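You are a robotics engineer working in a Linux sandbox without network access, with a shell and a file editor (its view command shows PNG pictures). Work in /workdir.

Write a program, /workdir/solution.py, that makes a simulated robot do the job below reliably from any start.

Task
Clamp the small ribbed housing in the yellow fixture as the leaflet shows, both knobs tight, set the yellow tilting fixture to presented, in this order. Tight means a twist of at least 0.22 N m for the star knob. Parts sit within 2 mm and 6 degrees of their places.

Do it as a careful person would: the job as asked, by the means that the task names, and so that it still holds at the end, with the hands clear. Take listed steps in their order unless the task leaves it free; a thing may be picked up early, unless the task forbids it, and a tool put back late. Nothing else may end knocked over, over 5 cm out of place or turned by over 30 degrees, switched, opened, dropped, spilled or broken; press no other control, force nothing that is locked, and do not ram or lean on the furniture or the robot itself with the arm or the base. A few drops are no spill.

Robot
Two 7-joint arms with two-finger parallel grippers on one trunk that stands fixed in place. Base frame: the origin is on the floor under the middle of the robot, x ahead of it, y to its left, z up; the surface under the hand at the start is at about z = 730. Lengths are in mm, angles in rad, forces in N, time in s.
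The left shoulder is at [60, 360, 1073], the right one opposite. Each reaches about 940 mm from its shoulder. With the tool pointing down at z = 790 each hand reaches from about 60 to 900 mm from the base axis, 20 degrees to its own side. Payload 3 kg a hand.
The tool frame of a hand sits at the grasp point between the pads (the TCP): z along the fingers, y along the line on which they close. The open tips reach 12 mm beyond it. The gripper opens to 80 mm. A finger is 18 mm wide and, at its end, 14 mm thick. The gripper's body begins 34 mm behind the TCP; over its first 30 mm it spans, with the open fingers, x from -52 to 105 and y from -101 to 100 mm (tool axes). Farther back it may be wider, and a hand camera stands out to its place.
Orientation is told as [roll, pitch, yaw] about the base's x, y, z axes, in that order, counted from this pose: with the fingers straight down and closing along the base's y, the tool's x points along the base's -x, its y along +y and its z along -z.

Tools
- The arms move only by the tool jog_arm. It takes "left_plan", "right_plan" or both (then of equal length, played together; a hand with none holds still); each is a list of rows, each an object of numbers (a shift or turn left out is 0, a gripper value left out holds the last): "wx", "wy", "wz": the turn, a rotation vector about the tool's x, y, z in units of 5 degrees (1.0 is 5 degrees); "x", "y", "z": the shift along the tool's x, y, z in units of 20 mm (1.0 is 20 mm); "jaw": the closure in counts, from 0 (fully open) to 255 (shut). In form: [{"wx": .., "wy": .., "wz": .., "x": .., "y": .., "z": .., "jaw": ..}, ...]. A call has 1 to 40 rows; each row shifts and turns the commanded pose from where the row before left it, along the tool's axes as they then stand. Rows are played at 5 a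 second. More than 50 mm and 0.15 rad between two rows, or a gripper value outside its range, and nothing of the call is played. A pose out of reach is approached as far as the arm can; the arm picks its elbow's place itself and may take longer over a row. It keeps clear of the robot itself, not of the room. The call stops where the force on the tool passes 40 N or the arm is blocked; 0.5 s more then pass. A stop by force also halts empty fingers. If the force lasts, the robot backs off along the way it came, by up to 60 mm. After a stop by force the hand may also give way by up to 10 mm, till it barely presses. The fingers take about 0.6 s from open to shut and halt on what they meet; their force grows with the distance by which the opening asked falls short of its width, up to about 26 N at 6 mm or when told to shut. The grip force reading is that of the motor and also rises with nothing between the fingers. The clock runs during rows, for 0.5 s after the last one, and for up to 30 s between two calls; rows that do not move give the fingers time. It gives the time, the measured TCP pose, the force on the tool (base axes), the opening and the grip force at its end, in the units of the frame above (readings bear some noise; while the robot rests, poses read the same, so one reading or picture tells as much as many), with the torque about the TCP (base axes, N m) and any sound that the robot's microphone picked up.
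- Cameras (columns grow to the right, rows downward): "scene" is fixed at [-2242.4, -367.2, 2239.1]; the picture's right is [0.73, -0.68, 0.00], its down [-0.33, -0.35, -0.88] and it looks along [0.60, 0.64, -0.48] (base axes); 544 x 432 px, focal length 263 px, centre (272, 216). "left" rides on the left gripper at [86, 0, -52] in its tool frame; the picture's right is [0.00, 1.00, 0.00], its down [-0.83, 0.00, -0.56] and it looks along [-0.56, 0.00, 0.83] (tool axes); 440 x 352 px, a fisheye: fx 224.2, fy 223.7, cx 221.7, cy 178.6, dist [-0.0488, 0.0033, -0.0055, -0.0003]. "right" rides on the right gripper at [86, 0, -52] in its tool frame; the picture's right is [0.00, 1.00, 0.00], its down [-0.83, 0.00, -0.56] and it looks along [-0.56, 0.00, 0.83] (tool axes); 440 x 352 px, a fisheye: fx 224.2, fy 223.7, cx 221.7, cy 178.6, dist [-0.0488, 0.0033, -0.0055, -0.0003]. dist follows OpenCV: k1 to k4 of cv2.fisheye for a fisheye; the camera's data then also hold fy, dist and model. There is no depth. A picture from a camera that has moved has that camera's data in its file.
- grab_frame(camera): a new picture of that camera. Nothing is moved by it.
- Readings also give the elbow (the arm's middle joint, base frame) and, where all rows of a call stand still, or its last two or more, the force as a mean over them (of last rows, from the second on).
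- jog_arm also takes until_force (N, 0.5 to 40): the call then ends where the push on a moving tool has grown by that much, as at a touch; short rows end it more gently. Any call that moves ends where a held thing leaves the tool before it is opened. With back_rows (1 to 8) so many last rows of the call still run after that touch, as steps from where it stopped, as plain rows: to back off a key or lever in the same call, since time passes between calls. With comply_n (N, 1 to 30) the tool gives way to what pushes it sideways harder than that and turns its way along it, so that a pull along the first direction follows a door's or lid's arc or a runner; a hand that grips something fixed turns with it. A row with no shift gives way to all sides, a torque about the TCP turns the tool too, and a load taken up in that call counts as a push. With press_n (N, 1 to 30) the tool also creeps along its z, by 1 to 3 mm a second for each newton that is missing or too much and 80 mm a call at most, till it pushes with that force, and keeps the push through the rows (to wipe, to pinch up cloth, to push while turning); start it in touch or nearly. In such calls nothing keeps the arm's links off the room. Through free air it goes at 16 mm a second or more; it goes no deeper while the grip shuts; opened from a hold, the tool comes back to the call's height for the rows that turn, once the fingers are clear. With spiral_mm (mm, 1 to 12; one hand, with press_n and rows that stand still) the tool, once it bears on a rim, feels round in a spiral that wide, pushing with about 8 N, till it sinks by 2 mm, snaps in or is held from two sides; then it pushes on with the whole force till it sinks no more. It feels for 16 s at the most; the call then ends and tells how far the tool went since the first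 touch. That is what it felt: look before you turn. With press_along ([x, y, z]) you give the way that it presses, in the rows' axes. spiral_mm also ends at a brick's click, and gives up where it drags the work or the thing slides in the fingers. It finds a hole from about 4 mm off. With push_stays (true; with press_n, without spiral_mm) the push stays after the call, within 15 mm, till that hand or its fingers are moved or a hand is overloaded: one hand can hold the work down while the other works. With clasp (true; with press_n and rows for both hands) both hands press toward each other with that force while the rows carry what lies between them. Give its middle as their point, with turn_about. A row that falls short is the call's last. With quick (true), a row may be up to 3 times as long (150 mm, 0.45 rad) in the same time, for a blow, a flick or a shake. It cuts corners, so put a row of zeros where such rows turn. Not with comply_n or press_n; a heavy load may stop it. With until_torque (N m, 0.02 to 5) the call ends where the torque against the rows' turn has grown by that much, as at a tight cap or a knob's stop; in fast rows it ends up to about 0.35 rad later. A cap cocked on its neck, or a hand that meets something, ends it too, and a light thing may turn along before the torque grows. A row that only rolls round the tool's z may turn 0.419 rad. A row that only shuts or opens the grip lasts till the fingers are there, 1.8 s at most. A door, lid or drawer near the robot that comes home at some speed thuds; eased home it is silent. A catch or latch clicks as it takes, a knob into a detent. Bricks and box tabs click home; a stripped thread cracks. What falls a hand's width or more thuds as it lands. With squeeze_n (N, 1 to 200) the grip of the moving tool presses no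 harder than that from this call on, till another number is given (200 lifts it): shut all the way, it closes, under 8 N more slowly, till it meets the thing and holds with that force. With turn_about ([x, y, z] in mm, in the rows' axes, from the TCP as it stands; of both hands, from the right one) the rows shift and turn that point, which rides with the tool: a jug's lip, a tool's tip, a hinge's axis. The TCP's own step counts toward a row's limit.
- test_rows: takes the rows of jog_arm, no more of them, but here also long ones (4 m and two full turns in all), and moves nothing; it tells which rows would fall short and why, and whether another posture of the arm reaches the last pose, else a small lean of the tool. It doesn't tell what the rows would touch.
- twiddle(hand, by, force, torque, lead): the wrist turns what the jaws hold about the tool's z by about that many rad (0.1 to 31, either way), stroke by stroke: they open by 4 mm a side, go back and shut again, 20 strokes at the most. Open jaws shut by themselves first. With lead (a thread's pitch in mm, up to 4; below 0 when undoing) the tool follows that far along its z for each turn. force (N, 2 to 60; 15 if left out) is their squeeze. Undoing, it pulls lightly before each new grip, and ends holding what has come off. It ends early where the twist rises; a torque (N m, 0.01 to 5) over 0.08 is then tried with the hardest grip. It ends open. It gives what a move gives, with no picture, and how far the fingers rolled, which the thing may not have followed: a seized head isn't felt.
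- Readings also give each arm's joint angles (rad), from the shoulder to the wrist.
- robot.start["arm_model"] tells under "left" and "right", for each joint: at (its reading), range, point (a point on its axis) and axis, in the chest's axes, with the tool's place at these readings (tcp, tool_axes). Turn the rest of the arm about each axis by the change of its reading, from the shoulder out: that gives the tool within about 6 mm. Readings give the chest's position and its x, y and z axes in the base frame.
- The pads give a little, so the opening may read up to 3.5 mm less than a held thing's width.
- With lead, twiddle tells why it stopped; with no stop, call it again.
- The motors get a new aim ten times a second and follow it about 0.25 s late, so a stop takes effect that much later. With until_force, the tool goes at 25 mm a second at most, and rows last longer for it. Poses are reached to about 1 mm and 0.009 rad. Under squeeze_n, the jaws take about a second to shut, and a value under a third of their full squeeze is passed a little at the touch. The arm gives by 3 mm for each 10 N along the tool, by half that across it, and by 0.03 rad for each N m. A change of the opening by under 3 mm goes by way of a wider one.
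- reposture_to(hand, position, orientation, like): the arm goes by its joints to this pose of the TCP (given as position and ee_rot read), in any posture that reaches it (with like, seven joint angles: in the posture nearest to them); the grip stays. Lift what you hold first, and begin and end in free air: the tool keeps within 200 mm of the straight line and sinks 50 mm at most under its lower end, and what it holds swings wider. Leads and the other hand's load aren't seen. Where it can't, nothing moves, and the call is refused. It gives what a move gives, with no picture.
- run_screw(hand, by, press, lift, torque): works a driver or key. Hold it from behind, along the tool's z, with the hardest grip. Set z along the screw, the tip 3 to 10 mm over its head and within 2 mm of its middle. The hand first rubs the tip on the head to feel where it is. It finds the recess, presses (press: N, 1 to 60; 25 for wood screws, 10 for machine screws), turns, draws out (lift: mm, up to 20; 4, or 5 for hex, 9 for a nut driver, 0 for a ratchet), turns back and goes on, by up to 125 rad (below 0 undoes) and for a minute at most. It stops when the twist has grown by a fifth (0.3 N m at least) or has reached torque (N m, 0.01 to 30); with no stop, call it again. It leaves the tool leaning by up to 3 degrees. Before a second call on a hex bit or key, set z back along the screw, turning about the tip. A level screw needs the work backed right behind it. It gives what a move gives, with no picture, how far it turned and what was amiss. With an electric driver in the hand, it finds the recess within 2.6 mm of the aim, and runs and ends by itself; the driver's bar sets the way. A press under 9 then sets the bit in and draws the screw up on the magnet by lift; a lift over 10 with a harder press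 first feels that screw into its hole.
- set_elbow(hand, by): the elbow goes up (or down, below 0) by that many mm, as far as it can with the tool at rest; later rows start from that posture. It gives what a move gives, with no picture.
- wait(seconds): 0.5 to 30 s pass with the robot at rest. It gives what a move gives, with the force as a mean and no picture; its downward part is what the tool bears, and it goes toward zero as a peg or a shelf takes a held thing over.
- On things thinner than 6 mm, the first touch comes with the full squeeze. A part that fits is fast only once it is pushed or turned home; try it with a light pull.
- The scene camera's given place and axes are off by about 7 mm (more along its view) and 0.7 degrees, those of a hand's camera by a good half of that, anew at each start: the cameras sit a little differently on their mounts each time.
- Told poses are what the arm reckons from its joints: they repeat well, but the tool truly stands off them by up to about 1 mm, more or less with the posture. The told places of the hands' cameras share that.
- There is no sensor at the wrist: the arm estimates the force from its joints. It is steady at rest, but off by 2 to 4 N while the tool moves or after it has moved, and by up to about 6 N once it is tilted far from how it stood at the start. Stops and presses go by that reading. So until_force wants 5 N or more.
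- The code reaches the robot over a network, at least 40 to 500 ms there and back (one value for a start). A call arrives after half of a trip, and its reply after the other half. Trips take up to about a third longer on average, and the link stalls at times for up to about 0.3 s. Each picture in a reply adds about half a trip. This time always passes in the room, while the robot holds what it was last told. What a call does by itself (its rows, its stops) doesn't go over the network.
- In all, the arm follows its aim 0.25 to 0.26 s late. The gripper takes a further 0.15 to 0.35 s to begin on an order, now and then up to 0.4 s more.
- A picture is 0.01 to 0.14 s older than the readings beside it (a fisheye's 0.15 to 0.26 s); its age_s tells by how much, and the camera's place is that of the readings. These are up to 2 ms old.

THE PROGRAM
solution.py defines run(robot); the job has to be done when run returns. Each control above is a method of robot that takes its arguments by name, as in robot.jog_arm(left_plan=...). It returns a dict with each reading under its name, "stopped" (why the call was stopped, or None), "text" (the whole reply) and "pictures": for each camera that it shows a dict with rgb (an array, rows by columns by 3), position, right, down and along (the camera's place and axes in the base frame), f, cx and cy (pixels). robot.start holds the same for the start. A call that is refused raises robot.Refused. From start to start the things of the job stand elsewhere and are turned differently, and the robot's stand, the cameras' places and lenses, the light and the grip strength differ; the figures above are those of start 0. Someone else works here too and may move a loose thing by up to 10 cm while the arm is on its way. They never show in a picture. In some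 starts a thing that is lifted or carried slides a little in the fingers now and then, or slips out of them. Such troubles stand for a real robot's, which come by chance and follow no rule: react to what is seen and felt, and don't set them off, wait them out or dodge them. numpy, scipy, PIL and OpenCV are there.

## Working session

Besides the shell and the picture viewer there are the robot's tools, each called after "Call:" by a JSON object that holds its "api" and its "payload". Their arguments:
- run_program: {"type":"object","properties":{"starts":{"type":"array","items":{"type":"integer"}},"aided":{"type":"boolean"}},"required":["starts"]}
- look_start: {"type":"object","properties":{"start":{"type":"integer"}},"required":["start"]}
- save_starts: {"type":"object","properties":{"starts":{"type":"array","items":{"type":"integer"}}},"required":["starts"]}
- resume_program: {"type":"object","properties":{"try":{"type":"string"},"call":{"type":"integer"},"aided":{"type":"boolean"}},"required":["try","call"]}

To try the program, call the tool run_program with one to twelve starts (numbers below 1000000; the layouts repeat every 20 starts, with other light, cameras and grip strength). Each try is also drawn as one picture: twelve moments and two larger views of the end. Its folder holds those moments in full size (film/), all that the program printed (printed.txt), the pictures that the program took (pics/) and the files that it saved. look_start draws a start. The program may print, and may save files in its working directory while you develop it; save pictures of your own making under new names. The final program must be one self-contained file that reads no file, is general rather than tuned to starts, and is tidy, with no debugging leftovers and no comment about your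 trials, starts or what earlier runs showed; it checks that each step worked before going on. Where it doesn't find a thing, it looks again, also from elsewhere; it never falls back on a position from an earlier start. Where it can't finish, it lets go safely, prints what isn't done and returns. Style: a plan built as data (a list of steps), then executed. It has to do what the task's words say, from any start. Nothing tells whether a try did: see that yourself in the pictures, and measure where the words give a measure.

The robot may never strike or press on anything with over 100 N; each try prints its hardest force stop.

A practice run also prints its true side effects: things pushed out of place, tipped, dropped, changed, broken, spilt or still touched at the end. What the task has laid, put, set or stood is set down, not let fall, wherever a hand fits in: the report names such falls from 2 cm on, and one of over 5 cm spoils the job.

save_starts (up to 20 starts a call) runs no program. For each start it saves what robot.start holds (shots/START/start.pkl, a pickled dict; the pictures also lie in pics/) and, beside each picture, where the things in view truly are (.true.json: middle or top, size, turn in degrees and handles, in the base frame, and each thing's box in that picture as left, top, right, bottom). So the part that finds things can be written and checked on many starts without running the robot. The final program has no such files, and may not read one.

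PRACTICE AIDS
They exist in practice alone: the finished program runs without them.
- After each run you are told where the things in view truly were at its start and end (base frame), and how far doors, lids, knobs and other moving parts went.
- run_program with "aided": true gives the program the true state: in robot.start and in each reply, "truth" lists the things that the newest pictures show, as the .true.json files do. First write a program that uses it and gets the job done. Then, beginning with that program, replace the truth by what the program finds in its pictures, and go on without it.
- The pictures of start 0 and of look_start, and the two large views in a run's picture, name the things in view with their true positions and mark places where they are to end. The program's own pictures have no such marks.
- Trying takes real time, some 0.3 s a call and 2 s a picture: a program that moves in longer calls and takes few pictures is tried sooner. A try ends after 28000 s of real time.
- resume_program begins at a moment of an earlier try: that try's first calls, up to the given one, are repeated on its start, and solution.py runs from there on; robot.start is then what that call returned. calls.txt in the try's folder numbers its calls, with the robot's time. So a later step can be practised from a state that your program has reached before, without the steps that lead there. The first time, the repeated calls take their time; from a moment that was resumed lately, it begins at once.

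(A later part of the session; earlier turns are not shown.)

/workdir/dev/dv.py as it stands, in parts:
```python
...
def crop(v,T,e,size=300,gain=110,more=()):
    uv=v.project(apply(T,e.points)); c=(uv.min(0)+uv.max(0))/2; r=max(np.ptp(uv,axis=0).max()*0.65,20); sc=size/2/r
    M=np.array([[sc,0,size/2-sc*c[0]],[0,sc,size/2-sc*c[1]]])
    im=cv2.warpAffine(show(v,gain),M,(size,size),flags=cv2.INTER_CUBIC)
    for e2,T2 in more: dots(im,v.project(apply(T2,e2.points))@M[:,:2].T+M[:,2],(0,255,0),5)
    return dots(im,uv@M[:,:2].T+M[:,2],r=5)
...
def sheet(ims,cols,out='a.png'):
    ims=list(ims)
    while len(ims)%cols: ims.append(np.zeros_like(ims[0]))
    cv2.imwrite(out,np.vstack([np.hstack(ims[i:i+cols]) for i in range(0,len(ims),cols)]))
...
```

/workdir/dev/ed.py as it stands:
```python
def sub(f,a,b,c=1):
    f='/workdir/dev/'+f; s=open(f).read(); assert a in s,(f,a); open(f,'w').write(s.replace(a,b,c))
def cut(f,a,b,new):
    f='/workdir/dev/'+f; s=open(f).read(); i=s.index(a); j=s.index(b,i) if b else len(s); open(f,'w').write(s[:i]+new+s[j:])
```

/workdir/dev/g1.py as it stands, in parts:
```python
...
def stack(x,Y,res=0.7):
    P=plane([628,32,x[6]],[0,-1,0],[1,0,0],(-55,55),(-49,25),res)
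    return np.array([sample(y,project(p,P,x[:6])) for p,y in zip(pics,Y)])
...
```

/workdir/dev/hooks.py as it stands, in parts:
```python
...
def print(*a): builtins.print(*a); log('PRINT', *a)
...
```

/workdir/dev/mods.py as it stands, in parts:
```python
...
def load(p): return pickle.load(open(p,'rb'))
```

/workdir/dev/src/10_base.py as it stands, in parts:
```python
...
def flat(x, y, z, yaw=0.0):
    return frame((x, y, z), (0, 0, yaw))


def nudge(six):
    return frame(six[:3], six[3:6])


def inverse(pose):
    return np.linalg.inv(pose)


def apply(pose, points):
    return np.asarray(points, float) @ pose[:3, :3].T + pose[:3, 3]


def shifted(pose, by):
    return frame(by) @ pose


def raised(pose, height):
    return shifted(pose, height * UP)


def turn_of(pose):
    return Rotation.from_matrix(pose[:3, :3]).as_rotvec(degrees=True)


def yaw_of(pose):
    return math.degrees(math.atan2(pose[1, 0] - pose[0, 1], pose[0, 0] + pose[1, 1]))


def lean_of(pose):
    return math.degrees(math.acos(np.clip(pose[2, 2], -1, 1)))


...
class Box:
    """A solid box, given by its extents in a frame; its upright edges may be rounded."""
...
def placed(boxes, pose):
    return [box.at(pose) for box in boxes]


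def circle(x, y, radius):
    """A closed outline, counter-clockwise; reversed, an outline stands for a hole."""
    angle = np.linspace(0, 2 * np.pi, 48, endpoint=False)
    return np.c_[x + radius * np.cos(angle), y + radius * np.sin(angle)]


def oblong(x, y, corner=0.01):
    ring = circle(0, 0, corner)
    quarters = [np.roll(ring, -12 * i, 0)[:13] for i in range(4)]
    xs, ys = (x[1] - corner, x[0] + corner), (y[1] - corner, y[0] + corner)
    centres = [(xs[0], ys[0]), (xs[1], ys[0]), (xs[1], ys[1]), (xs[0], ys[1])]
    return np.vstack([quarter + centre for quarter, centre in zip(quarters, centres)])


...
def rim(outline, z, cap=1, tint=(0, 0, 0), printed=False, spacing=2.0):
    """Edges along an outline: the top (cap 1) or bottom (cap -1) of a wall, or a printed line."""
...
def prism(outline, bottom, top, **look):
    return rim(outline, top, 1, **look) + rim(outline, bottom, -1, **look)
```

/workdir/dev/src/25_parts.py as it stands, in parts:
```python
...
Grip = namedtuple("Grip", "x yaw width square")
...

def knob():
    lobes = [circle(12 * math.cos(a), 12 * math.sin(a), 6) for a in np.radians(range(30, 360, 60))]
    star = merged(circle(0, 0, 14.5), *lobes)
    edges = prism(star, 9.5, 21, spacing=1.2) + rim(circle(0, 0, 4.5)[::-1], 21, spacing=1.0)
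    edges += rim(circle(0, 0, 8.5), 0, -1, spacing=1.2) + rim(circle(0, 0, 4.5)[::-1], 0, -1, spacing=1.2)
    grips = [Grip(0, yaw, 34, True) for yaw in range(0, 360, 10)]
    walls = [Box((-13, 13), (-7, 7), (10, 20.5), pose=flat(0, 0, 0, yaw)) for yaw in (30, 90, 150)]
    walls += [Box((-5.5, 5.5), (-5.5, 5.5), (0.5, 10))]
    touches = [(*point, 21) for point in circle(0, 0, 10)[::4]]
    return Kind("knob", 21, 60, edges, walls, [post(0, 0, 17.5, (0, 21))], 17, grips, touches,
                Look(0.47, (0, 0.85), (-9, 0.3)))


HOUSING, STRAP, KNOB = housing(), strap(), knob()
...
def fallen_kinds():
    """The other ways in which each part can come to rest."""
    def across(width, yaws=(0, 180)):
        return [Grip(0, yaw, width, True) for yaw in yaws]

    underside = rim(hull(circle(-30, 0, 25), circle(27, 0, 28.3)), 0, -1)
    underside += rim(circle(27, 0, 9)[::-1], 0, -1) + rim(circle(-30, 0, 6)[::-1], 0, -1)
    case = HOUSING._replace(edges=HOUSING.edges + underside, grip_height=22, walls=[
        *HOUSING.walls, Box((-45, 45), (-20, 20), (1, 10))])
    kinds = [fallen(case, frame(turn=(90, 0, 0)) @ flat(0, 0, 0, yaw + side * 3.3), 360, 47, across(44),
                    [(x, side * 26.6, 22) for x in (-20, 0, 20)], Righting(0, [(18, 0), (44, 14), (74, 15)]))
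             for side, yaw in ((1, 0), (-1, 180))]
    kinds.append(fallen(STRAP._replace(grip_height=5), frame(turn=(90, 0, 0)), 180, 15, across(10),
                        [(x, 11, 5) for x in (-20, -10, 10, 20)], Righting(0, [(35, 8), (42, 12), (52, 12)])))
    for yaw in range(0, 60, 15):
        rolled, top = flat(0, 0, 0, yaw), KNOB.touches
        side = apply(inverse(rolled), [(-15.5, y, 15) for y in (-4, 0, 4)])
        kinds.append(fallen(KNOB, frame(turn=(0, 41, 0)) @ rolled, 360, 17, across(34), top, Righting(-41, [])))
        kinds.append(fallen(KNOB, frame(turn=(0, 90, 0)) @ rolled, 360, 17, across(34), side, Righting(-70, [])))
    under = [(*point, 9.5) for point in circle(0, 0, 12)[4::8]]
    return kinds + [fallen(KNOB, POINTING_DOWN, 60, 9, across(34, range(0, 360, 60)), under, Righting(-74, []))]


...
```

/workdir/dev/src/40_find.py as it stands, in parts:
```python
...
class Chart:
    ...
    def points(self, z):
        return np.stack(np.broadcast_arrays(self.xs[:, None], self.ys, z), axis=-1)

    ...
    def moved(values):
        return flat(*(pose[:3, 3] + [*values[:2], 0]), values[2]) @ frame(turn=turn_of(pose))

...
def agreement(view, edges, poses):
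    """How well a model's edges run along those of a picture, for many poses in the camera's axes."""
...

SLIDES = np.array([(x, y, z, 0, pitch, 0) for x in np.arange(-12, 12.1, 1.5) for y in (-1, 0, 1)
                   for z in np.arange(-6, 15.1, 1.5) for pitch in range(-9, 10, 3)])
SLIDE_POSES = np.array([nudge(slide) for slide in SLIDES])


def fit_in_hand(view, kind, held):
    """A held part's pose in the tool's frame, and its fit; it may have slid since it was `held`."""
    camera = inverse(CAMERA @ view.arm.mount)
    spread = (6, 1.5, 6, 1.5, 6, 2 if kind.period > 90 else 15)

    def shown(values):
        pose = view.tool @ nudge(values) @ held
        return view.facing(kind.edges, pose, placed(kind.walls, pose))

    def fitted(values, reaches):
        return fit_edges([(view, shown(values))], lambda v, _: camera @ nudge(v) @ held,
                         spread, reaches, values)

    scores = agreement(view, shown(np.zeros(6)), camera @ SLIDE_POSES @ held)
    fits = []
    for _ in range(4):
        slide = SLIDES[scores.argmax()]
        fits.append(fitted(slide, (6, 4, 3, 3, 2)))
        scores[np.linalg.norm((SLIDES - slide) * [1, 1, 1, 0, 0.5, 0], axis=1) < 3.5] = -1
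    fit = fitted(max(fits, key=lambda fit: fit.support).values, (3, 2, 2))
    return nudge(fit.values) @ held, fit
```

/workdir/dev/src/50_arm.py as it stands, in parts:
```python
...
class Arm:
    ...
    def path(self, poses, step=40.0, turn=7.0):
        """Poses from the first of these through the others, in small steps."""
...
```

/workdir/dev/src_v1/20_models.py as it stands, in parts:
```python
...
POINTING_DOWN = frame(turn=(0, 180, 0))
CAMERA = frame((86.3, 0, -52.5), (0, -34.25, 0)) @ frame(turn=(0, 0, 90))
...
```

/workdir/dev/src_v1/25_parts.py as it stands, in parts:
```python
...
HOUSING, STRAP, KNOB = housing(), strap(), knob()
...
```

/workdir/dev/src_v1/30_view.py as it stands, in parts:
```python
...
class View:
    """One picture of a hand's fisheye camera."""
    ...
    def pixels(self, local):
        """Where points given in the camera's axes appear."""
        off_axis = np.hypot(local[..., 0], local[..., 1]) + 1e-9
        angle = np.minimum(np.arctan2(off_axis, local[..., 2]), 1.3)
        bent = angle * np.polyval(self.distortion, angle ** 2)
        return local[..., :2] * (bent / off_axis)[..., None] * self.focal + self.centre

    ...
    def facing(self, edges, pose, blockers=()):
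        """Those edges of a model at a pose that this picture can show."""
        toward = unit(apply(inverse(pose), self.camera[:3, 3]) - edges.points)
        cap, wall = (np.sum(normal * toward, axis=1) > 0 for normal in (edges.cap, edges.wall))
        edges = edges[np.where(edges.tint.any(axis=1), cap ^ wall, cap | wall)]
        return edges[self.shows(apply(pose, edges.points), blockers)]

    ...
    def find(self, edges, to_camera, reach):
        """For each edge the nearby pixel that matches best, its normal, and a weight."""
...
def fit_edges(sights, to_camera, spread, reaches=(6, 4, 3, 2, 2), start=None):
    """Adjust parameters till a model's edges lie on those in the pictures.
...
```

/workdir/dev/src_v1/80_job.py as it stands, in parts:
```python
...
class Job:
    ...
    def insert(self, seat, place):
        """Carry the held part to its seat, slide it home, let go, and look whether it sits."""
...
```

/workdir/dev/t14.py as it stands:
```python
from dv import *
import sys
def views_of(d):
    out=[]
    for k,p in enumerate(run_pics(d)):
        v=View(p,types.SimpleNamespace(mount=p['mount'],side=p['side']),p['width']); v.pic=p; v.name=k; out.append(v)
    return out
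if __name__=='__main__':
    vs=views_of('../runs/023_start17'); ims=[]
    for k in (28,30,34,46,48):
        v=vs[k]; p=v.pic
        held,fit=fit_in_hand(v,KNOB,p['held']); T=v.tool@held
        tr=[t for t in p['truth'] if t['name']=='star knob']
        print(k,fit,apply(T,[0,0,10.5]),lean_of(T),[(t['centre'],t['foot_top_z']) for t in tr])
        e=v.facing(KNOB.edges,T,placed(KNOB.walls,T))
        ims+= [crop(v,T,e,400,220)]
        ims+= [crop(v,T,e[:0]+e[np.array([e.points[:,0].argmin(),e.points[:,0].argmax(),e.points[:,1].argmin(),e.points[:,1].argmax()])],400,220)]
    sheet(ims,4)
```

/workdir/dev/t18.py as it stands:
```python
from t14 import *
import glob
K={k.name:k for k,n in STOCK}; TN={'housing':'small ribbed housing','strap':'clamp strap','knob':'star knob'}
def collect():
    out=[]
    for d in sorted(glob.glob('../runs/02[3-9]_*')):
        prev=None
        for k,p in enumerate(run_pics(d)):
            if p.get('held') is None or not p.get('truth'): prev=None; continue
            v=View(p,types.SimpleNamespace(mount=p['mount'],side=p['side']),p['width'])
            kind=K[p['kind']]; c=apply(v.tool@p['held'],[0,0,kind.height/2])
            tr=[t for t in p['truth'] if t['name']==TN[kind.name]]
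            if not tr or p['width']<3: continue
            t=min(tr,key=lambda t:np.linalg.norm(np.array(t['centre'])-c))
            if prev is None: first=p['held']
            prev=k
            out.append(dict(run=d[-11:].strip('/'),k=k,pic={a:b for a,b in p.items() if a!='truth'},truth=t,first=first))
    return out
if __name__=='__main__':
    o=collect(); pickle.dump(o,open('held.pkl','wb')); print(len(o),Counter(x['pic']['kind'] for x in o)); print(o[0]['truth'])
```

View /workdir/dev/a.png

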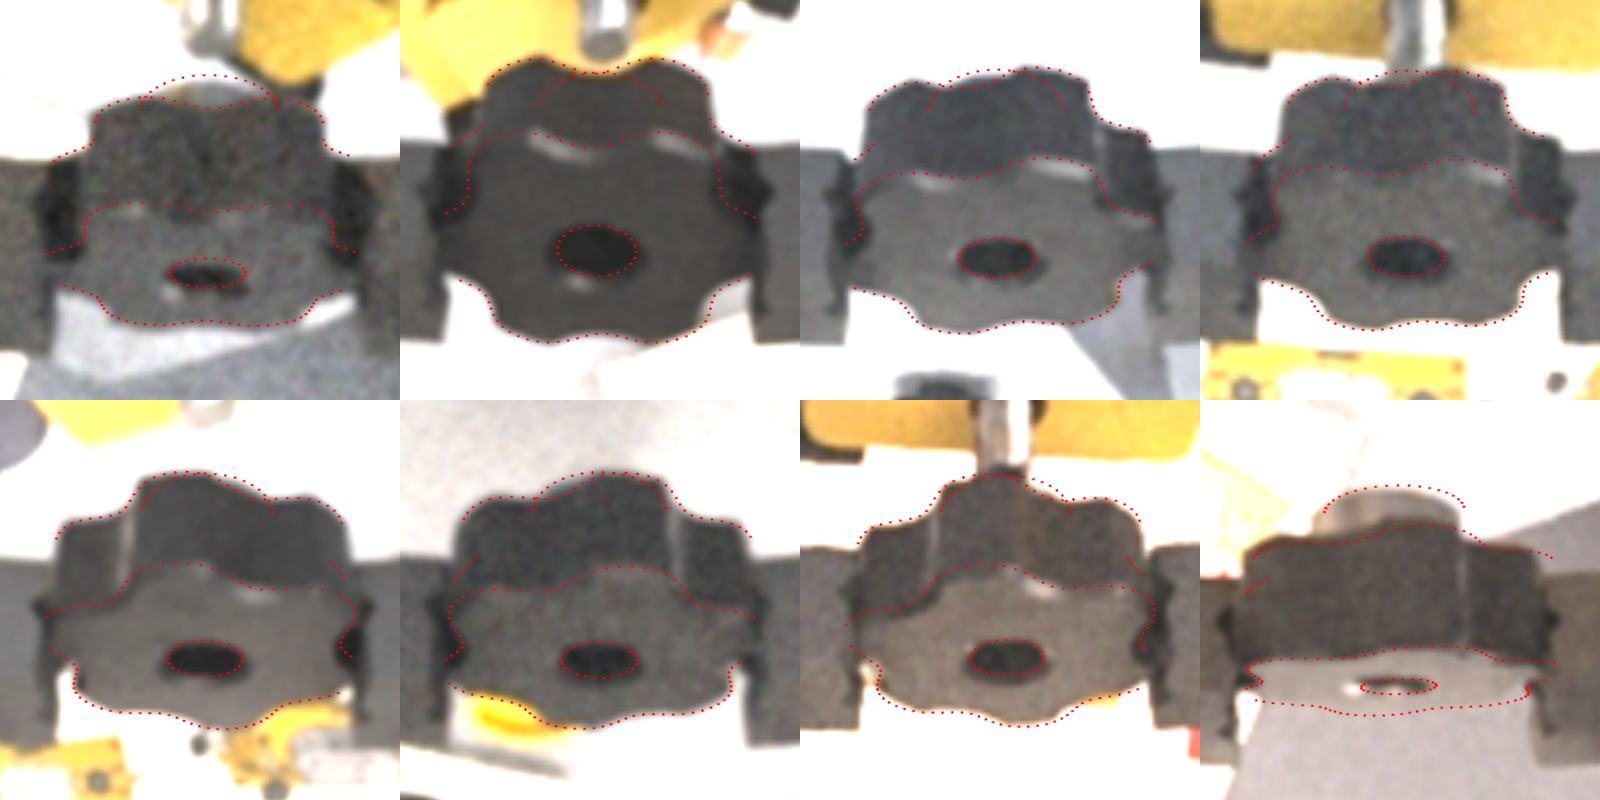

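```bash
cd /workdir/dev; cat > /tmp/e.py <<'E'
import sys; sys.path.insert(0,'/workdir/dev')
from ed import *
cut('src/25_parts.py','def knob():','    grips = [Grip(0, yaw, 34','''def knob():
    angle = np.linspace(0, 2 * np.pi, 180, endpoint=False)
    radius = 16.35 - 1.77 * np.cos(6 * angle) - 0.2 * np.cos(12 * angle)
    star = np.c_[radius * np.cos(angle), radius * np.sin(angle)]
    edges = prism(star, 8.9, 21, spacing=1.2) + rim(circle(0, 0, 4.1)[::-1], 21, spacing=1.0)
    edges += rim(circle(0, 0, 8), 0, -1, spacing=1.2) + rim(circle(0, 0, 4.1)[::-1], 0, -1, spacing=1.2)
''')
sub('src/25_parts.py','''    walls = [Box((-13, 13), (-7, 7), (10, 20.5), pose=flat(0, 0, 0, yaw)) for yaw in (30, 90, 150)]
    walls += [Box((-5.5, 5.5), (-5.5, 5.5), (0.5, 10))]''','''    walls = [Box((-14.5, 14.5), (-6, 6), (9.4, 20.5), pose=flat(0, 0, 0, yaw)) for yaw in (30, 90, 150)]
    walls += [Box((-5.2, 5.2), (-5.2, 5.2), (0.5, 10))]''')
sub('src/25_parts.py','(*point, 9.5) for','(*point, 8.9) for')
sub('src/30_view.py','''        cap, wall = (np.sum(normal * toward, axis=1) > 0 for normal in (edges.cap, edges.wall))''','''        cap, wall = np.sum(edges.cap * toward, axis=1) > 0.1, np.sum(edges.wall * toward, axis=1) > 0''')
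cut('src/40_find.py','SLIDES = np.array',None,'''SLIDES = np.array([(x, y, z, 0, pitch, 0) for x in np.arange(-12, 12.1, 1.5) for y in (-1, 0, 1)
                   for z in np.arange(-3, 15.1, 1.5) for pitch in (-4, 0, 4)])
SLIDE_POSES = np.array([nudge(slide) for slide in SLIDES])


def fit_in_hand(view, kind, held):
    """A held part's pose in the tool's frame, and its fit; it may have slid since it was `held`.

    One picture tells depth poorly, so the part keeps its depth unless it has plainly moved.
    """
    camera = inverse(CAMERA @ view.arm.mount)
    spin = 15 if kind.name == KNOB.name else 2

    def shown(values):
        pose = view.tool @ nudge(values) @ held
        return view.facing(kind.edges, pose, placed(kind.walls, pose))

    def fitted(values, spread):
        for reaches in ((6, 4, 3), (3, 2, 2)):
            fit = fit_edges([(view, shown(values))], lambda v, _: camera @ nudge(v) @ held,
                            spread, reaches, values)
            values = fit.values
        return fit

    scores = agreement(view, shown(np.zeros(6)), camera @ SLIDE_POSES @ held)
    slid = []
    for _ in range(4):
        slide = SLIDES[scores.argmax()]
        slid.append(fitted(slide, (6, 1.5, 6, 1.5, 2, spin)))
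        scores[np.linalg.norm((SLIDES - slide) * [1, 1, 1, 0, 0.5, 0], axis=1) < 3.5] = -1
    fit = max(slid, key=lambda fit: fit.support * fit.count)
    kept = fitted(np.zeros(6), (2, 1.5, 0.1, 1, 0.7, spin))
    if abs(kept.values[0]) < 3 and kept.support * kept.count > 0.85 * fit.support * fit.count:
        fit = kept
    return nudge(fit.values) @ held, fit
''')
E
python /tmp/e.py; cat > t19.py <<'E'
from t18 import *
def ev(x,held):
    p=x['pic']; v=View(p,types.SimpleNamespace(mount=p['mount'],side=p['side']),p['width']); kind=K[p['kind']]
    held,fit=fit_in_hand(v,kind,held); T=v.tool@held
    yaw=yaw_of(v.tool@POINTING_DOWN); e=apply(flat(0,0,0,-yaw),apply(T,[0,0,kind.height/2])-np.array(x['truth']['centre']))
    tilt=turn_of(flat(0,0,0,-yaw)@v.tool@POINTING_DOWN)[1]
    return dict(e=e,lean=lean_of(T),tl=x['truth']['tilt'],fit=fit,tilt=tilt,v=v,T=T,held=held)
if __name__=='__main__':
    name=sys.argv[1]; rows=[]; last=None
    for x in load('held.pkl'):
        if x['pic']['kind']!=name: continue
        key=(x['run'],x['first'].tobytes())
        if key!=last: held=x['first']
        last=key
        r=ev(x,held); held=r['held']; rows.append(np.r_[r['e'],r['lean']-r['tl'],r['fit'].support])
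        if len(sys.argv)>2 or np.abs(r['e']).max()>2.2 or abs(r['lean']-r['tl'])>2 or abs(r['fit'].values[2])>0.6: print(x['run'],x['k'],f"tilt {r['tilt']:.0f}",r['e'],f"lean {r['lean']:.1f}/{r['tl']}",r['fit'].values,f"{r['fit'].support:.2f}",r['fit'].count)
    rows=np.array(rows); print('mean',rows.mean(0),'sd',rows.std(0),'min sup',rows[:,4].min())
E
(python t19.py knob > /tmp/k.txt & python t19.py strap > /tmp/s.txt; wait); python t19.py housing > /tmp/h.txt; cat /tmp/k.txt /tmp/s.txt /tmp/h.txt
```

```text
023_start17 28 tilt -10 [-2.24  0.07  1.14] lean 0.7/0 [ 0.98  0.01 -1.85 -0.29 -0.02  2.69] 0.46 158
023_start17 29 tilt -10 [-1.39 -0.14 -0.24] lean 1.4/0 [-1.46  0.21  1.53 -0.21 -1.45 -2.25] 0.57 158
023_start17 39 tilt 0 [-1.46  0.5  -1.02] lean 1.3/0 [-0.43 -0.46  1.32 -0.28 -1.3  -0.08] 0.68 155
028_start17 29 tilt 0 [ 0.53  0.71 -1.14] lean 0.8/0 [-0.26 -0.38  1.16 -0.17 -0.95 -0.15] 0.65 154
028_start8 28 tilt 0 [-0.84  1.21  0.2 ] lean 0.8/1 [-0.31  0.19  2.45  0.13 -1.28 -1.51] 0.60 160
029_start40 29 tilt 0 [ 0.63  0.9  -0.45] lean 0.8/0 [ 0.31 -0.12  4.08 -0.16 -1.    0.48] 0.64 159
029_start43 36 tilt 0 [ 0.54  0.61 -0.3 ] lean 1.2/0 [-0.58  0.49  1.38 -0.11 -1.22 -1.39] 0.61 163
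029_start44 28 tilt -0 [-2.    0.64 -1.23] lean 1.3/0 [ 0.75  0.65  1.22  0.08 -1.04  0.58] 0.60 160
029_start44 34 tilt -0 [-2.32  0.99  0.52] lean 0.7/0 [ 1.24  0.73  0.02  0.04 -0.38 -0.49] 0.53 159
029_start44 35 tilt 0 [-2.16  1.29 -1.12] lean 0.7/1 [-1.55 -0.1   1.17  0.01 -0.62  1.1 ] 0.68 159
029_start45 29 tilt 0 [-3.29  1.81  2.37] lean 0.4/0 [ 2.7   0.79 -3.06 -0.16  0.34  2.08] 0.38 162
029_start45 30 tilt -1 [-0.23 -0.19 -0.18] lean 3.0/2 [-2.67 -0.24  2.61  0.06 -1.96 -2.8 ] 0.63 157
029_start45 35 tilt 0 [-1.47  1.09  0.03] lean 1.4/0 [ 0.8   0.04  0.71 -0.08 -0.12 -1.31] 0.51 157
029_start49 29 tilt 0 [-2.39 -0.82  0.27] lean 0.6/0 [ 0.6  -0.12  0.    0.18 -0.58  0.94] 0.52 154
029_start49 35 tilt -10 [ 0.25 -0.29  0.12] lean 1.1/0 [ 1.13  0.47 -0.93  0.47 -1.21  0.55] 0.60 164
029_start52 47 tilt -20 [ 1.62  0.11 -0.52] lean 1.4/0 [-3.07 -0.51  2.77 -0.38  1.09  0.08] 0.64 168
029_start54 40 tilt 2 [-0.39  0.53 -0.75] lean 0.6/2 [-2.07 -0.1   1.65 -0.25 -0.66 -0.27] 0.66 160
mean [-0.81  0.39 -0.15  0.09  0.6 ] sd [1.06 0.79 0.68 0.74 0.07] min sup 0.38442784014190834
023_start17 16 tilt 0 [ 0.62  0.77 -1.27] lean 0.1/0 [-2.29 -0.66  0.9   0.11 -0.06  0.35] 0.67 116
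023_start17 23 tilt -0 [ 2.03 -2.07 -0.26] lean 0.3/0 [-1.86 -0.88  0.74  0.2   0.71  1.27] 0.67 114
028_start17 16 tilt 0 [ 0.72  1.34 -0.91] lean 0.6/0 [-2.39 -0.49  1.54  0.21  0.52  0.25] 0.66 118
028_start6 32 tilt -0 [ 2.44  0.25 -1.9 ] lean 1.4/0 [-0.81 -0.31  2.64 -0.19 -1.32 -0.05] 0.65 117
028_start6 33 tilt 1 [ 0.6  -0.04 -1.77] lean 1.3/1 [-0.39  0.38  5.14  0.14 -1.43  0.66] 0.62 105
028_start6 34 tilt 3 [ 1.26  0.3  -2.25] lean 0.1/2 [-0.01  0.06 -0.    0.05 -0.05 -0.02] 0.61 104
028_start6 39 tilt 0 [ 4.37  0.19 -3.29] lean 1.8/0 [-3.31  0.21 -4.   -0.05  0.9  -1.55] 0.61 110
028_start6 40 tilt -1 [ 3.43  0.86 -3.3 ] lean 3.0/0 [ 0.8   0.31 -0.01 -0.05 -0.52  0.68] 0.52 114
028_start6 41 tilt 2 [ 3.76  0.14 -3.6 ] lean 1.3/2 [-0.15 -0.38 -0.01  0.05 -0.45 -0.91] 0.57 105
028_start6 42 tilt 1 [ 4.11 -0.13 -3.3 ] lean 2.0/1 [ 0.   -0.07 -0.    0.01 -0.03  0.  ] 0.57 104
028_start8 17 tilt 11 [ 4.19  0.59 -2.35] lean 2.5/0 [-1.93  0.09  2.56 -0.02 -3.31  0.81] 0.62 103
028_start8 18 tilt 14 [ 3.51  0.9  -2.62] lean 0.5/3 [-0.04  0.06  0.01  0.   -0.19  0.12] 0.61 106
028_start8 22 tilt -25 [ 4.66  0.62 -0.13] lean 3.4/4 [-0.92  0.01  3.69 -0.77  3.62 -0.71] 0.66 88
028_start8 23 tilt -29 [5.96 0.58 0.49] lean 0.4/1 [-1.01  0.12  0.6   0.14  0.24  0.05] 0.74 106
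028_start8 24 tilt -38 [6.   0.27 0.96] lean 9.2/9 [-0.05  0.21 -0.01  0.07 -0.21 -0.57] 0.58 80
029_start40 23 tilt -0 [ 5.84  1.26 -4.36] lean 2.9/0 [-5.39 -0.13  4.69 -0.31 -3.57 -1.  ] 0.63 119
029_start40 24 tilt 3 [ 3.28  0.27 -4.  ] lean 0.4/3 [-0.01 -0.01  0.01 -0.22 -0.02  0.98] 0.61 108
029_start40 25 tilt 0 [ 3.22  0.1  -3.99] lean 2.7/1 [-0.03 -0.01  0.   -0.09 -0.02 -0.16] 0.62 108
029_start40 26 tilt -1 [ 3.48  0.57 -4.23] lean 3.8/1 [ 0.    0.17  0.01 -0.07 -0.03  0.56] 0.58 107
029_start41 17 tilt 0 [ 3.61 -1.43 -4.69] lean 3.3/0 [-5.07 -0.46  4.5  -0.08 -3.32 -0.53] 0.59 117
029_start41 18 tilt 4 [ 5.6  -1.54 -5.01] lean 0.9/4 [-0.11  0.51 -0.   -0.12 -0.29  1.62] 0.64 105
029_start41 19 tilt 4 [ 5.8  -1.45 -4.42] lean 0.2/4 [ 0.01  0.1  -0.    0.06 -0.11  0.16] 0.57 106
029_start41 20 tilt -0 [ 6.33 -1.99 -4.17] lean 4.0/1 [-0.05 -0.47  0.01 -0.06  0.04 -1.51] 0.55 117
029_start41 25 tilt 0 [ 6.35 -0.51 -4.12] lean 3.5/0 [-0.63  0.52  0.   -0.09 -0.   -0.96] 0.64 99
029_start41 26 tilt 0 [ 6.    0.76 -4.53] lean 3.5/0 [-0.01 -0.09  0.    0.05  0.13 -0.54] 0.63 102
029_start41 27 tilt 0 [ 6.17 -0.28 -4.24] lean 3.6/0 [-0.05 -0.06  0.   -0.03 -0.15  0.11] 0.60 101
029_start42 19 tilt 0 [ 1.89  0.82 -0.42] lean 0.5/0 [-0.95  0.39  1.21 -0.15  0.46 -0.54] 0.61 116
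029_start42 27 tilt 0 [2.22 0.8  0.16] lean 0.6/0 [-0.08  0.56  0.    0.23 -0.09  1.27] 0.58 111
029_start43 21 tilt 4 [-0.08 -2.35  0.36] lean 3.8/5 [-0.03  0.01  0.   -0.07 -0.11  0.  ] 0.58 110
029_start43 24 tilt 0 [ 0.32 -1.34 -0.44] lean 0.7/0 [-2.25  0.33  0.83 -0.14  0.84 -0.41] 0.69 111
029_start44 22 tilt 0 [ 3.2  -1.14 -1.17] lean 0.9/0 [-2.    0.    1.55  0.19  0.75 -0.01] 0.72 108
029_start44 23 tilt -1 [ 3.26 -0.4  -0.9 ] lean 0.2/1 [ 0.19  0.5  -0.    0.01  0.03 -0.72] 0.56 117
029_start44 24 tilt 0 [ 3.95 -0.75 -0.52] lean 1.1/0 [-0.13 -0.05  0.   -0.13  0.1   0.11] 0.62 117
029_start44 25 tilt 1 [ 3.98 -0.75 -1.15] lean 1.6/1 [ 0.02 -0.08 -0.01 -0.03 -0.03 -0.5 ] 0.59 116
029_start45 24 tilt -1 [ 1.27  0.56 -0.64] lean 1.0/1 [-1.72  0.37  1.49  0.01 -0.87 -1.62] 0.63 117
029_start47 17 tilt -0 [ 0.51 -1.47 -0.71] lean 0.8/0 [-2.96 -0.23  1.21 -0.01  0.96  0.17] 0.64 112
029_start47 20 tilt 2 [ 0.58 -2.22 -1.02] lean 3.2/3 [-0.06 -0.09  0.01 -0.15 -0.07 -0.02] 0.62 117
029_start49 23 tilt -0 [-0.28 -0.93  0.2 ] lean 0.5/0 [-0.54 -0.33  1.15  0.52  0.28  1.24] 0.70 107
029_start52 23 tilt -0 [ 3.76  0.09 -1.73] lean 0.5/0 [-3.   -0.29  2.64 -0.22 -0.18 -0.25] 0.65 118
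029_start52 24 tilt 0 [ 0.79  0.67 -2.24] lean 0.1/1 [ 0.01 -0.07  0.01  0.04  0.08  0.22] 0.57 117
029_start52 25 tilt -3 [ 0.62  0.48 -2.26] lean 2.8/2 [-0.01 -0.03  0.    0.08 -0.07 -0.13] 0.58 117
029_start52 37 tilt -0 [ 3.87  0.32 -2.17] lean 0.8/0 [ 0.19  0.03  0.    0.02  0.04 -0.22] 0.56 118
029_start52 39 tilt -1 [ 1.51  0.13 -2.5 ] lean 2.2/1 [-0.01  0.04 -0.    0.04 -0.01 -1.04] 0.54 119
029_start52 40 tilt -1 [ 1.    0.46 -2.39] lean 1.7/1 [0.   0.03 0.01 0.02 0.01 0.08] 0.56 118
029_start54 19 tilt 3 [ 1.2  -1.48 -1.13] lean 3.6/3 [-2.84 -0.36  1.11  0.28  0.71  1.18] 0.63 116
029_start56 17 tilt -0 [-0.29  1.   -0.61] lean 0.5/0 [-1.53 -0.13  1.24 -0.29  0.52 -0.55] 0.65 111
mean [ 1.51 -0.31 -1.02  0.35  0.61] sd [2.06 1.05 1.55 1.27 0.05] min sup 0.5139619943570903
028_start6 20 tilt 1 [-1.19 -0.1   0.76] lean 0.8/2 [-4.29  0.01  1.81 -0.16  1.    0.42] 0.64 412
028_start8 11 tilt -0 [ 2.22  1.05 -0.11] lean 0.5/0 [-0.19  0.34 -0.1  -0.26 -0.37  0.27] 0.47 419
028_start8 12 tilt 1 [1.81 0.62 0.92] lean 3.5/4 [-10.16  -0.27   3.47   0.19   3.24  -0.19] 0.57 404
029_start41 12 tilt 1 [ 1.15 -2.24  1.08] lean 0.5/1 [-0.07  0.04  0.04  0.19  0.05 -0.15] 0.60 414
029_start41 13 tilt 0 [ 1.05 -2.24  0.9 ] lean 0.8/0 [-0.02 -0.01  0.04 -0.07  0.    0.03] 0.61 414
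029_start41 14 tilt 1 [ 0.7  -2.28  0.14] lean 0.6/1 [ 0.04  0.01  0.04  0.02  0.13 -0.04] 0.61 414
029_start44 12 tilt 1 [ 2.36 -1.14  0.09] lean 0.3/1 [ 0.1  -0.   -0.04 -0.08  0.1  -0.03] 0.64 419
029_start44 13 tilt 1 [ 2.77 -0.47  0.53] lean 0.2/1 [-0.   -0.01 -0.03  0.03 -0.01 -0.01] 0.63 421
029_start44 14 tilt 1 [ 2.44 -0.61 -0.12] lean 0.3/0 [ 0.02 -0.01 -0.03  0.01  0.    0.02] 0.63 419
029_start49 11 tilt 0 [-1.3   0.63  1.52] lean 0.7/0 [ 0.9  -0.15 -0.99 -0.28 -0.75 -0.12] 0.64 421
029_start49 12 tilt 1 [ 0.09 -1.29  1.14] lean 0.2/1 [-2.75  0.09  1.62  0.12  0.21  0.16] 0.65 414
029_start50 12 tilt -0 [ 0.94 -1.1   0.95] lean 0.4/0 [ 1.37  0.17 -0.81  0.13 -0.12 -0.13] 0.62 417
029_start54 13 tilt 5 [0.32 1.56 0.36] lean 0.4/0 [ 0.03 -0.26 -0.8   0.02 -0.27 -0.25] 0.58 425
029_start56 12 tilt 0 [0.25 0.41 1.08] lean 2.1/2 [ 4.74 -0.04  1.29 -0.02 -1.69  0.18] 0.52 418
mean [-0.06 -0.2   0.52  0.01  0.6 ] sd [1.11 1.02 0.44 0.69 0.05] min sup 0.4712895993897017
```

```bash
cd /workdir/dev; sed -i 's/if prev is None: first=p\[.held.\]/if prev is None: first=p["held"]; k0=k/; s/first=first))/first=first,k0=k0))/' t18.py; python t18.py >/dev/null; sed -i "s/key=(x\['run'\],x\['first'\].tobytes())/key=(x['run'],x['k0'])/" t19.py; cat > t21.py <<'E'
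from t19 import *
H={(x['run'][-2:],x['k']):x for x in load('held.pkl') if x['run'].startswith('029')}
ims=[]
for key in (('40',23),('41',17),('44',22),('52',23)):
    x=H[key]; r=ev(x,x['first']); v=r['v']; T=r['T']; T0=v.tool@x['first']; T0=shifted(T0,np.array(x['truth']['centre'])-apply(T0,[0,0,5]))
    ims+=[crop(v,T0,v.facing(STRAP.edges,T0),480,130),crop(v,T,v.facing(STRAP.edges,T),480,130)]
sheet(ims[::2]+ims[1::2],4)
E
python t21.py
```

```text
(no output)
```

View /workdir/dev/a.png

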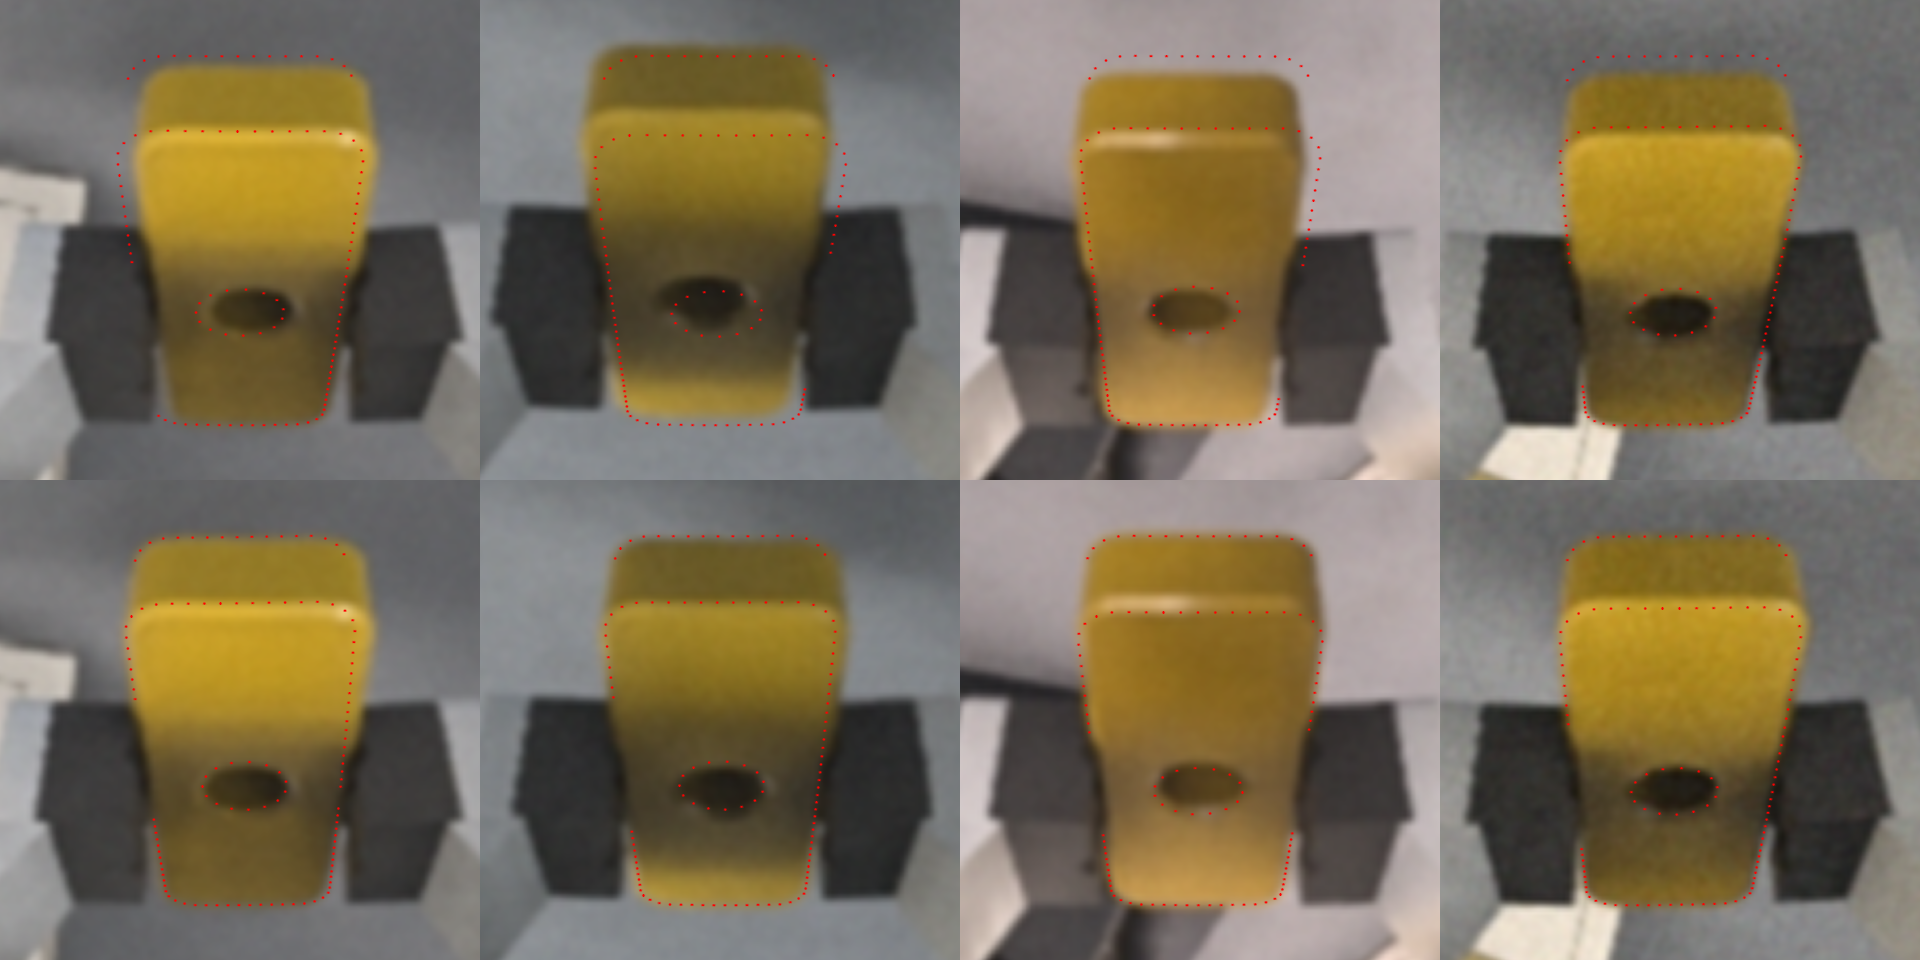

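```bash
cd /workdir/dev; cat > t23.py <<'E'
from t18 import *
def model(L,W,c,zb,zt,hole,dL):
    return [rim(oblong((-L,L),(-W,W),c),zt,1,spacing=1.5),rim(oblong((-L-dL,L+dL),(-W,W),c),zb,-1,spacing=1.5),rim(circle(0,0,hole)[::-1],zt,spacing=1.5)]
data=[]
for x in load('held.pkl'):
    p=x['pic']
    if p['kind']!='strap' or x['run'][-2:] in('t8','t6'): continue
    v=View(p,types.SimpleNamespace(mount=p['mount'],side=p['side']),p['width'])
    data.append([v,raised(v.tool@x['first'],-0.4),np.zeros(6),x])
SP=(3,2,0.01,0.5,0.3,3)
def refit(P,reaches):
    E=model(*P); E=E[0]+E[1]+E[2]; s=[]
    for d in data:
        v,T,val,_=d; T2=T@nudge(val); cam=inverse(v.camera)
        f=fit_edges([(v,v.facing(E,T2))],lambda w,_:cam@T@nudge(w),SP,reaches,val); d[2]=f.values; s.append(f.support)
    return np.array(s)
P=np.array([28.7,10.8,4,0.3,9.7,4.6,0])
s=refit(P,(6,4,3,2,2)); print(s.mean(),s.min())
for it in range(8):
    E0=model(*P); E=E0[0]+E0[1]+E0[2]; n=[len(e) for e in E0]; part=np.repeat([0,1,2],n)
    D=np.zeros((7,len(E),3)); o=part<2; w_=E.wall
    D[0,o,0]=np.sign(E.points[o,0]); D[1,o,1]=np.sign(E.points[o,1]); D[2,o]=(w_[o]*(1-np.abs(w_[o]).sum(1))[:,None]); D[3,part==1,2]=1; D[4,part!=1,2]=1; D[5,part==2]=-w_[part==2]; D[6,part==1,0]=np.sign(E.points[part==1,0])
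    Hs=np.diag(1/np.array([1,1,1,1,1,1,0.001])**2); g=np.zeros(7)
    for v,T,val,_ in data:
        T2=T@nudge(val); cam=inverse(v.camera); e=v.facing(E,T2)
        sel=np.array([np.flatnonzero((E.points==q).all(1))[0] for q in e.points])
        tg,inw,w=v.find(e,cam@T2,2.5)
        m=lambda d,val:np.sum((v.pixels(apply(cam@T@nudge(val),(E.points+d)[sel]))-tg)*inw,1)
        m0=m(0,val); J=np.stack([(m(.02*d,val)-m0)/.02 for d in D],1); Jp=np.stack([(m(0,val+d)-m0)/.02 for d in .02*np.eye(6)],1)
        w=w/(1+(m0/0.8)**2)**2
        Hp=Jp.T*w@Jp+np.diag(np.array(SP)**-2.); C=J.T*w@Jp
        Hs+=J.T*w@J-C@np.linalg.solve(Hp,C.T); g+=J.T*w@m0
    P=P-0.7*np.linalg.solve(Hs,g); s=refit(P,(3,2,2)); print(P,s.mean(),s.min())
err=np.array([apply(flat(0,0,0,-yaw_of(v.tool@POINTING_DOWN)),apply(T@nudge(val),[0,0,5])-np.array(x['truth']['centre'])) for v,T,val,x in data]); print(err.mean(0),err.std(0),np.abs(err).max(0))
E=model(*P); E=E[0]+E[1]+E[2]
sheet([crop(v,T@nudge(val),v.facing(E,T@nudge(val)),400,130) for v,T,val,x in data[3::10][:8]],4)
E
time python t23.py
```

```text
0.554435293350165 0.4530736786804987
[27.68 10.37  3.83  3.02 11.89  4.37 -0.  ] 0.390943329931644 0.2215102584063833
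[29.98 11.26  4.07 -2.64  7.23  4.75  0.  ] 0.319621680294904 0.21769316961359392
[29.34 11.02  3.95 -1.16  8.51  4.63  0.  ] 0.4244018323448448 0.2585403184718921
[27.76 10.34  3.81  3.06 12.02  4.3   0.  ] 0.4096678504733952 0.21866115768236988
[29.85 11.16  4.04 -2.11  7.76  4.64  0.  ] 0.3976247205665156 0.22621904545716784
[28.63 10.65  3.95  1.05 10.44  4.38  0.  ] 0.5163104596590954 0.2662942846842691
[29.24 10.86  4.03 -0.29  9.33  4.45  0.  ] 0.5618940260279255 0.32214784879513625
[27.86 10.3   3.88  3.18 12.23  4.2  -0.  ] 0.3504820039172705 0.22335179488246215
[-0.74 -0.46  0.13] [1.67 1.09 0.47] [4.15 2.91 1.38]
real	0m6.492s
user	0m6.291s
sys	0m0.174s
```

View /workdir/dev/a.png

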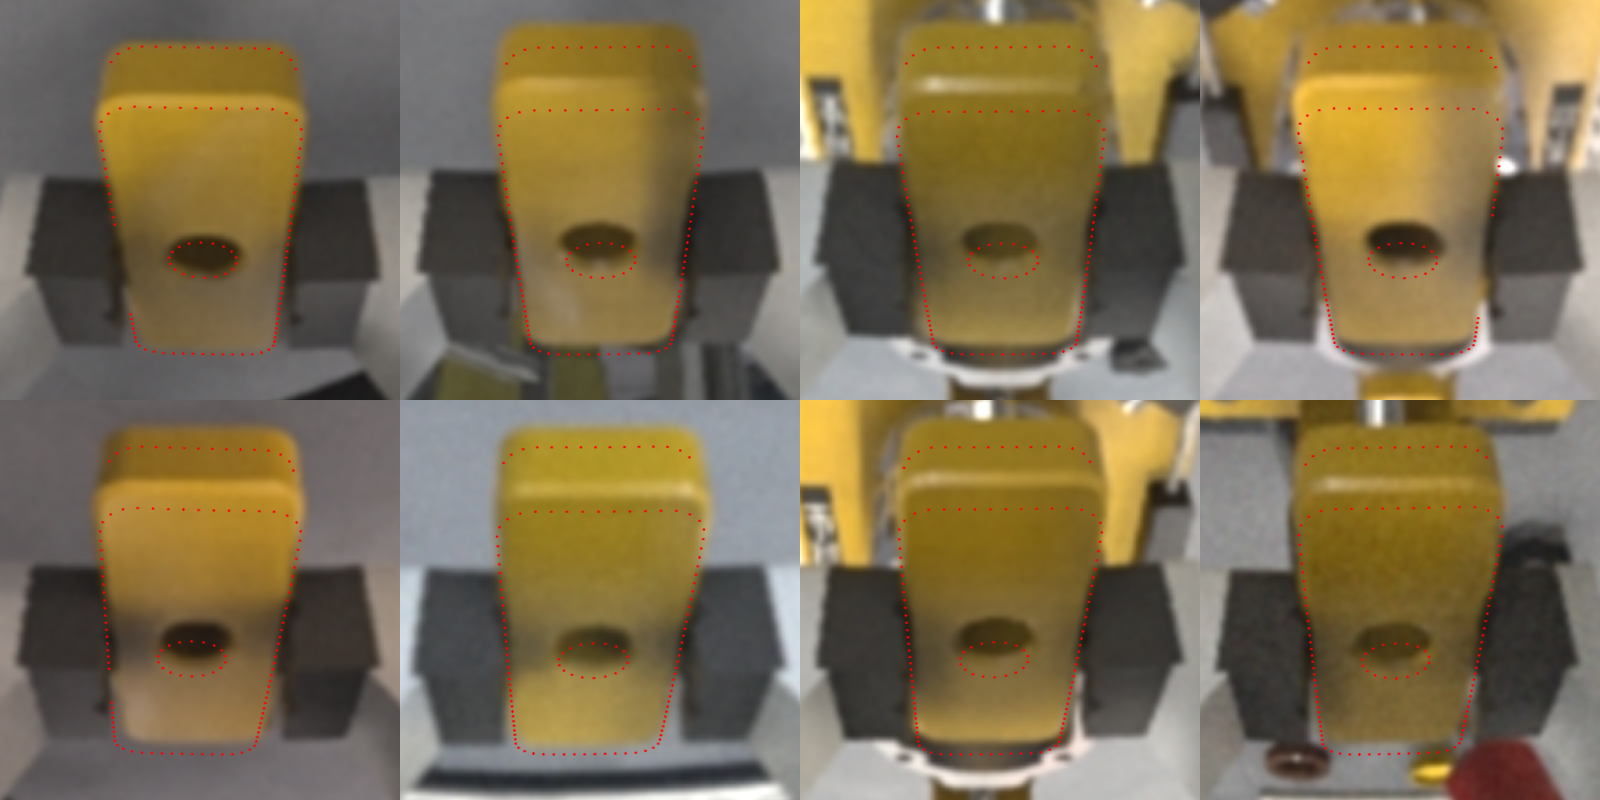

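```bash
cd /workdir/dev; sed -i 's/D\[3,part==1,2\]=1; D\[4,part!=1,2\]=1;/D[3,part==1,2]=1; D[3,part!=1,2]=-1;/; s/P=P-0.7\*np.linalg.solve(Hs,g);/P=P-0.7*np.linalg.solve(Hs,g); P[4]=10-P[3];/' t23.py; python t23.py
```

```text
0.554435293350165 0.4530736786804987
[28.76 10.8   3.97  0.33  9.67  4.55 -0.  ] 0.5664188773388974 0.47001821138033556
[28.91 10.81  3.98  0.42  9.58  4.52 -0.  ] 0.5805998441116644 0.4793485104874866
[29.21 10.84  4.04  0.59  9.41  4.49 -0.  ] 0.622290910666231 0.4951002760061523
[29.42 10.86  4.09  0.72  9.28  4.47 -0.  ] 0.6616146437249092 0.5407907497829065
[29.52 10.88  4.1   0.8   9.2   4.45 -0.  ] 0.6817291166188371 0.5598275640727266
[29.59 10.89  4.11  0.86  9.14  4.44 -0.  ] 0.6914767862014466 0.5718932749463512
[29.63 10.9   4.11  0.89  9.11  4.43 -0.  ] 0.6953349666636912 0.5782065740255005
[29.65 10.9   4.11  0.91  9.09  4.43 -0.  ] 0.6970346198596264 0.563608144601937
[ 0.22 -0.43  0.12] [1.15 1.07 0.47] [2.88 2.61 1.31]
```

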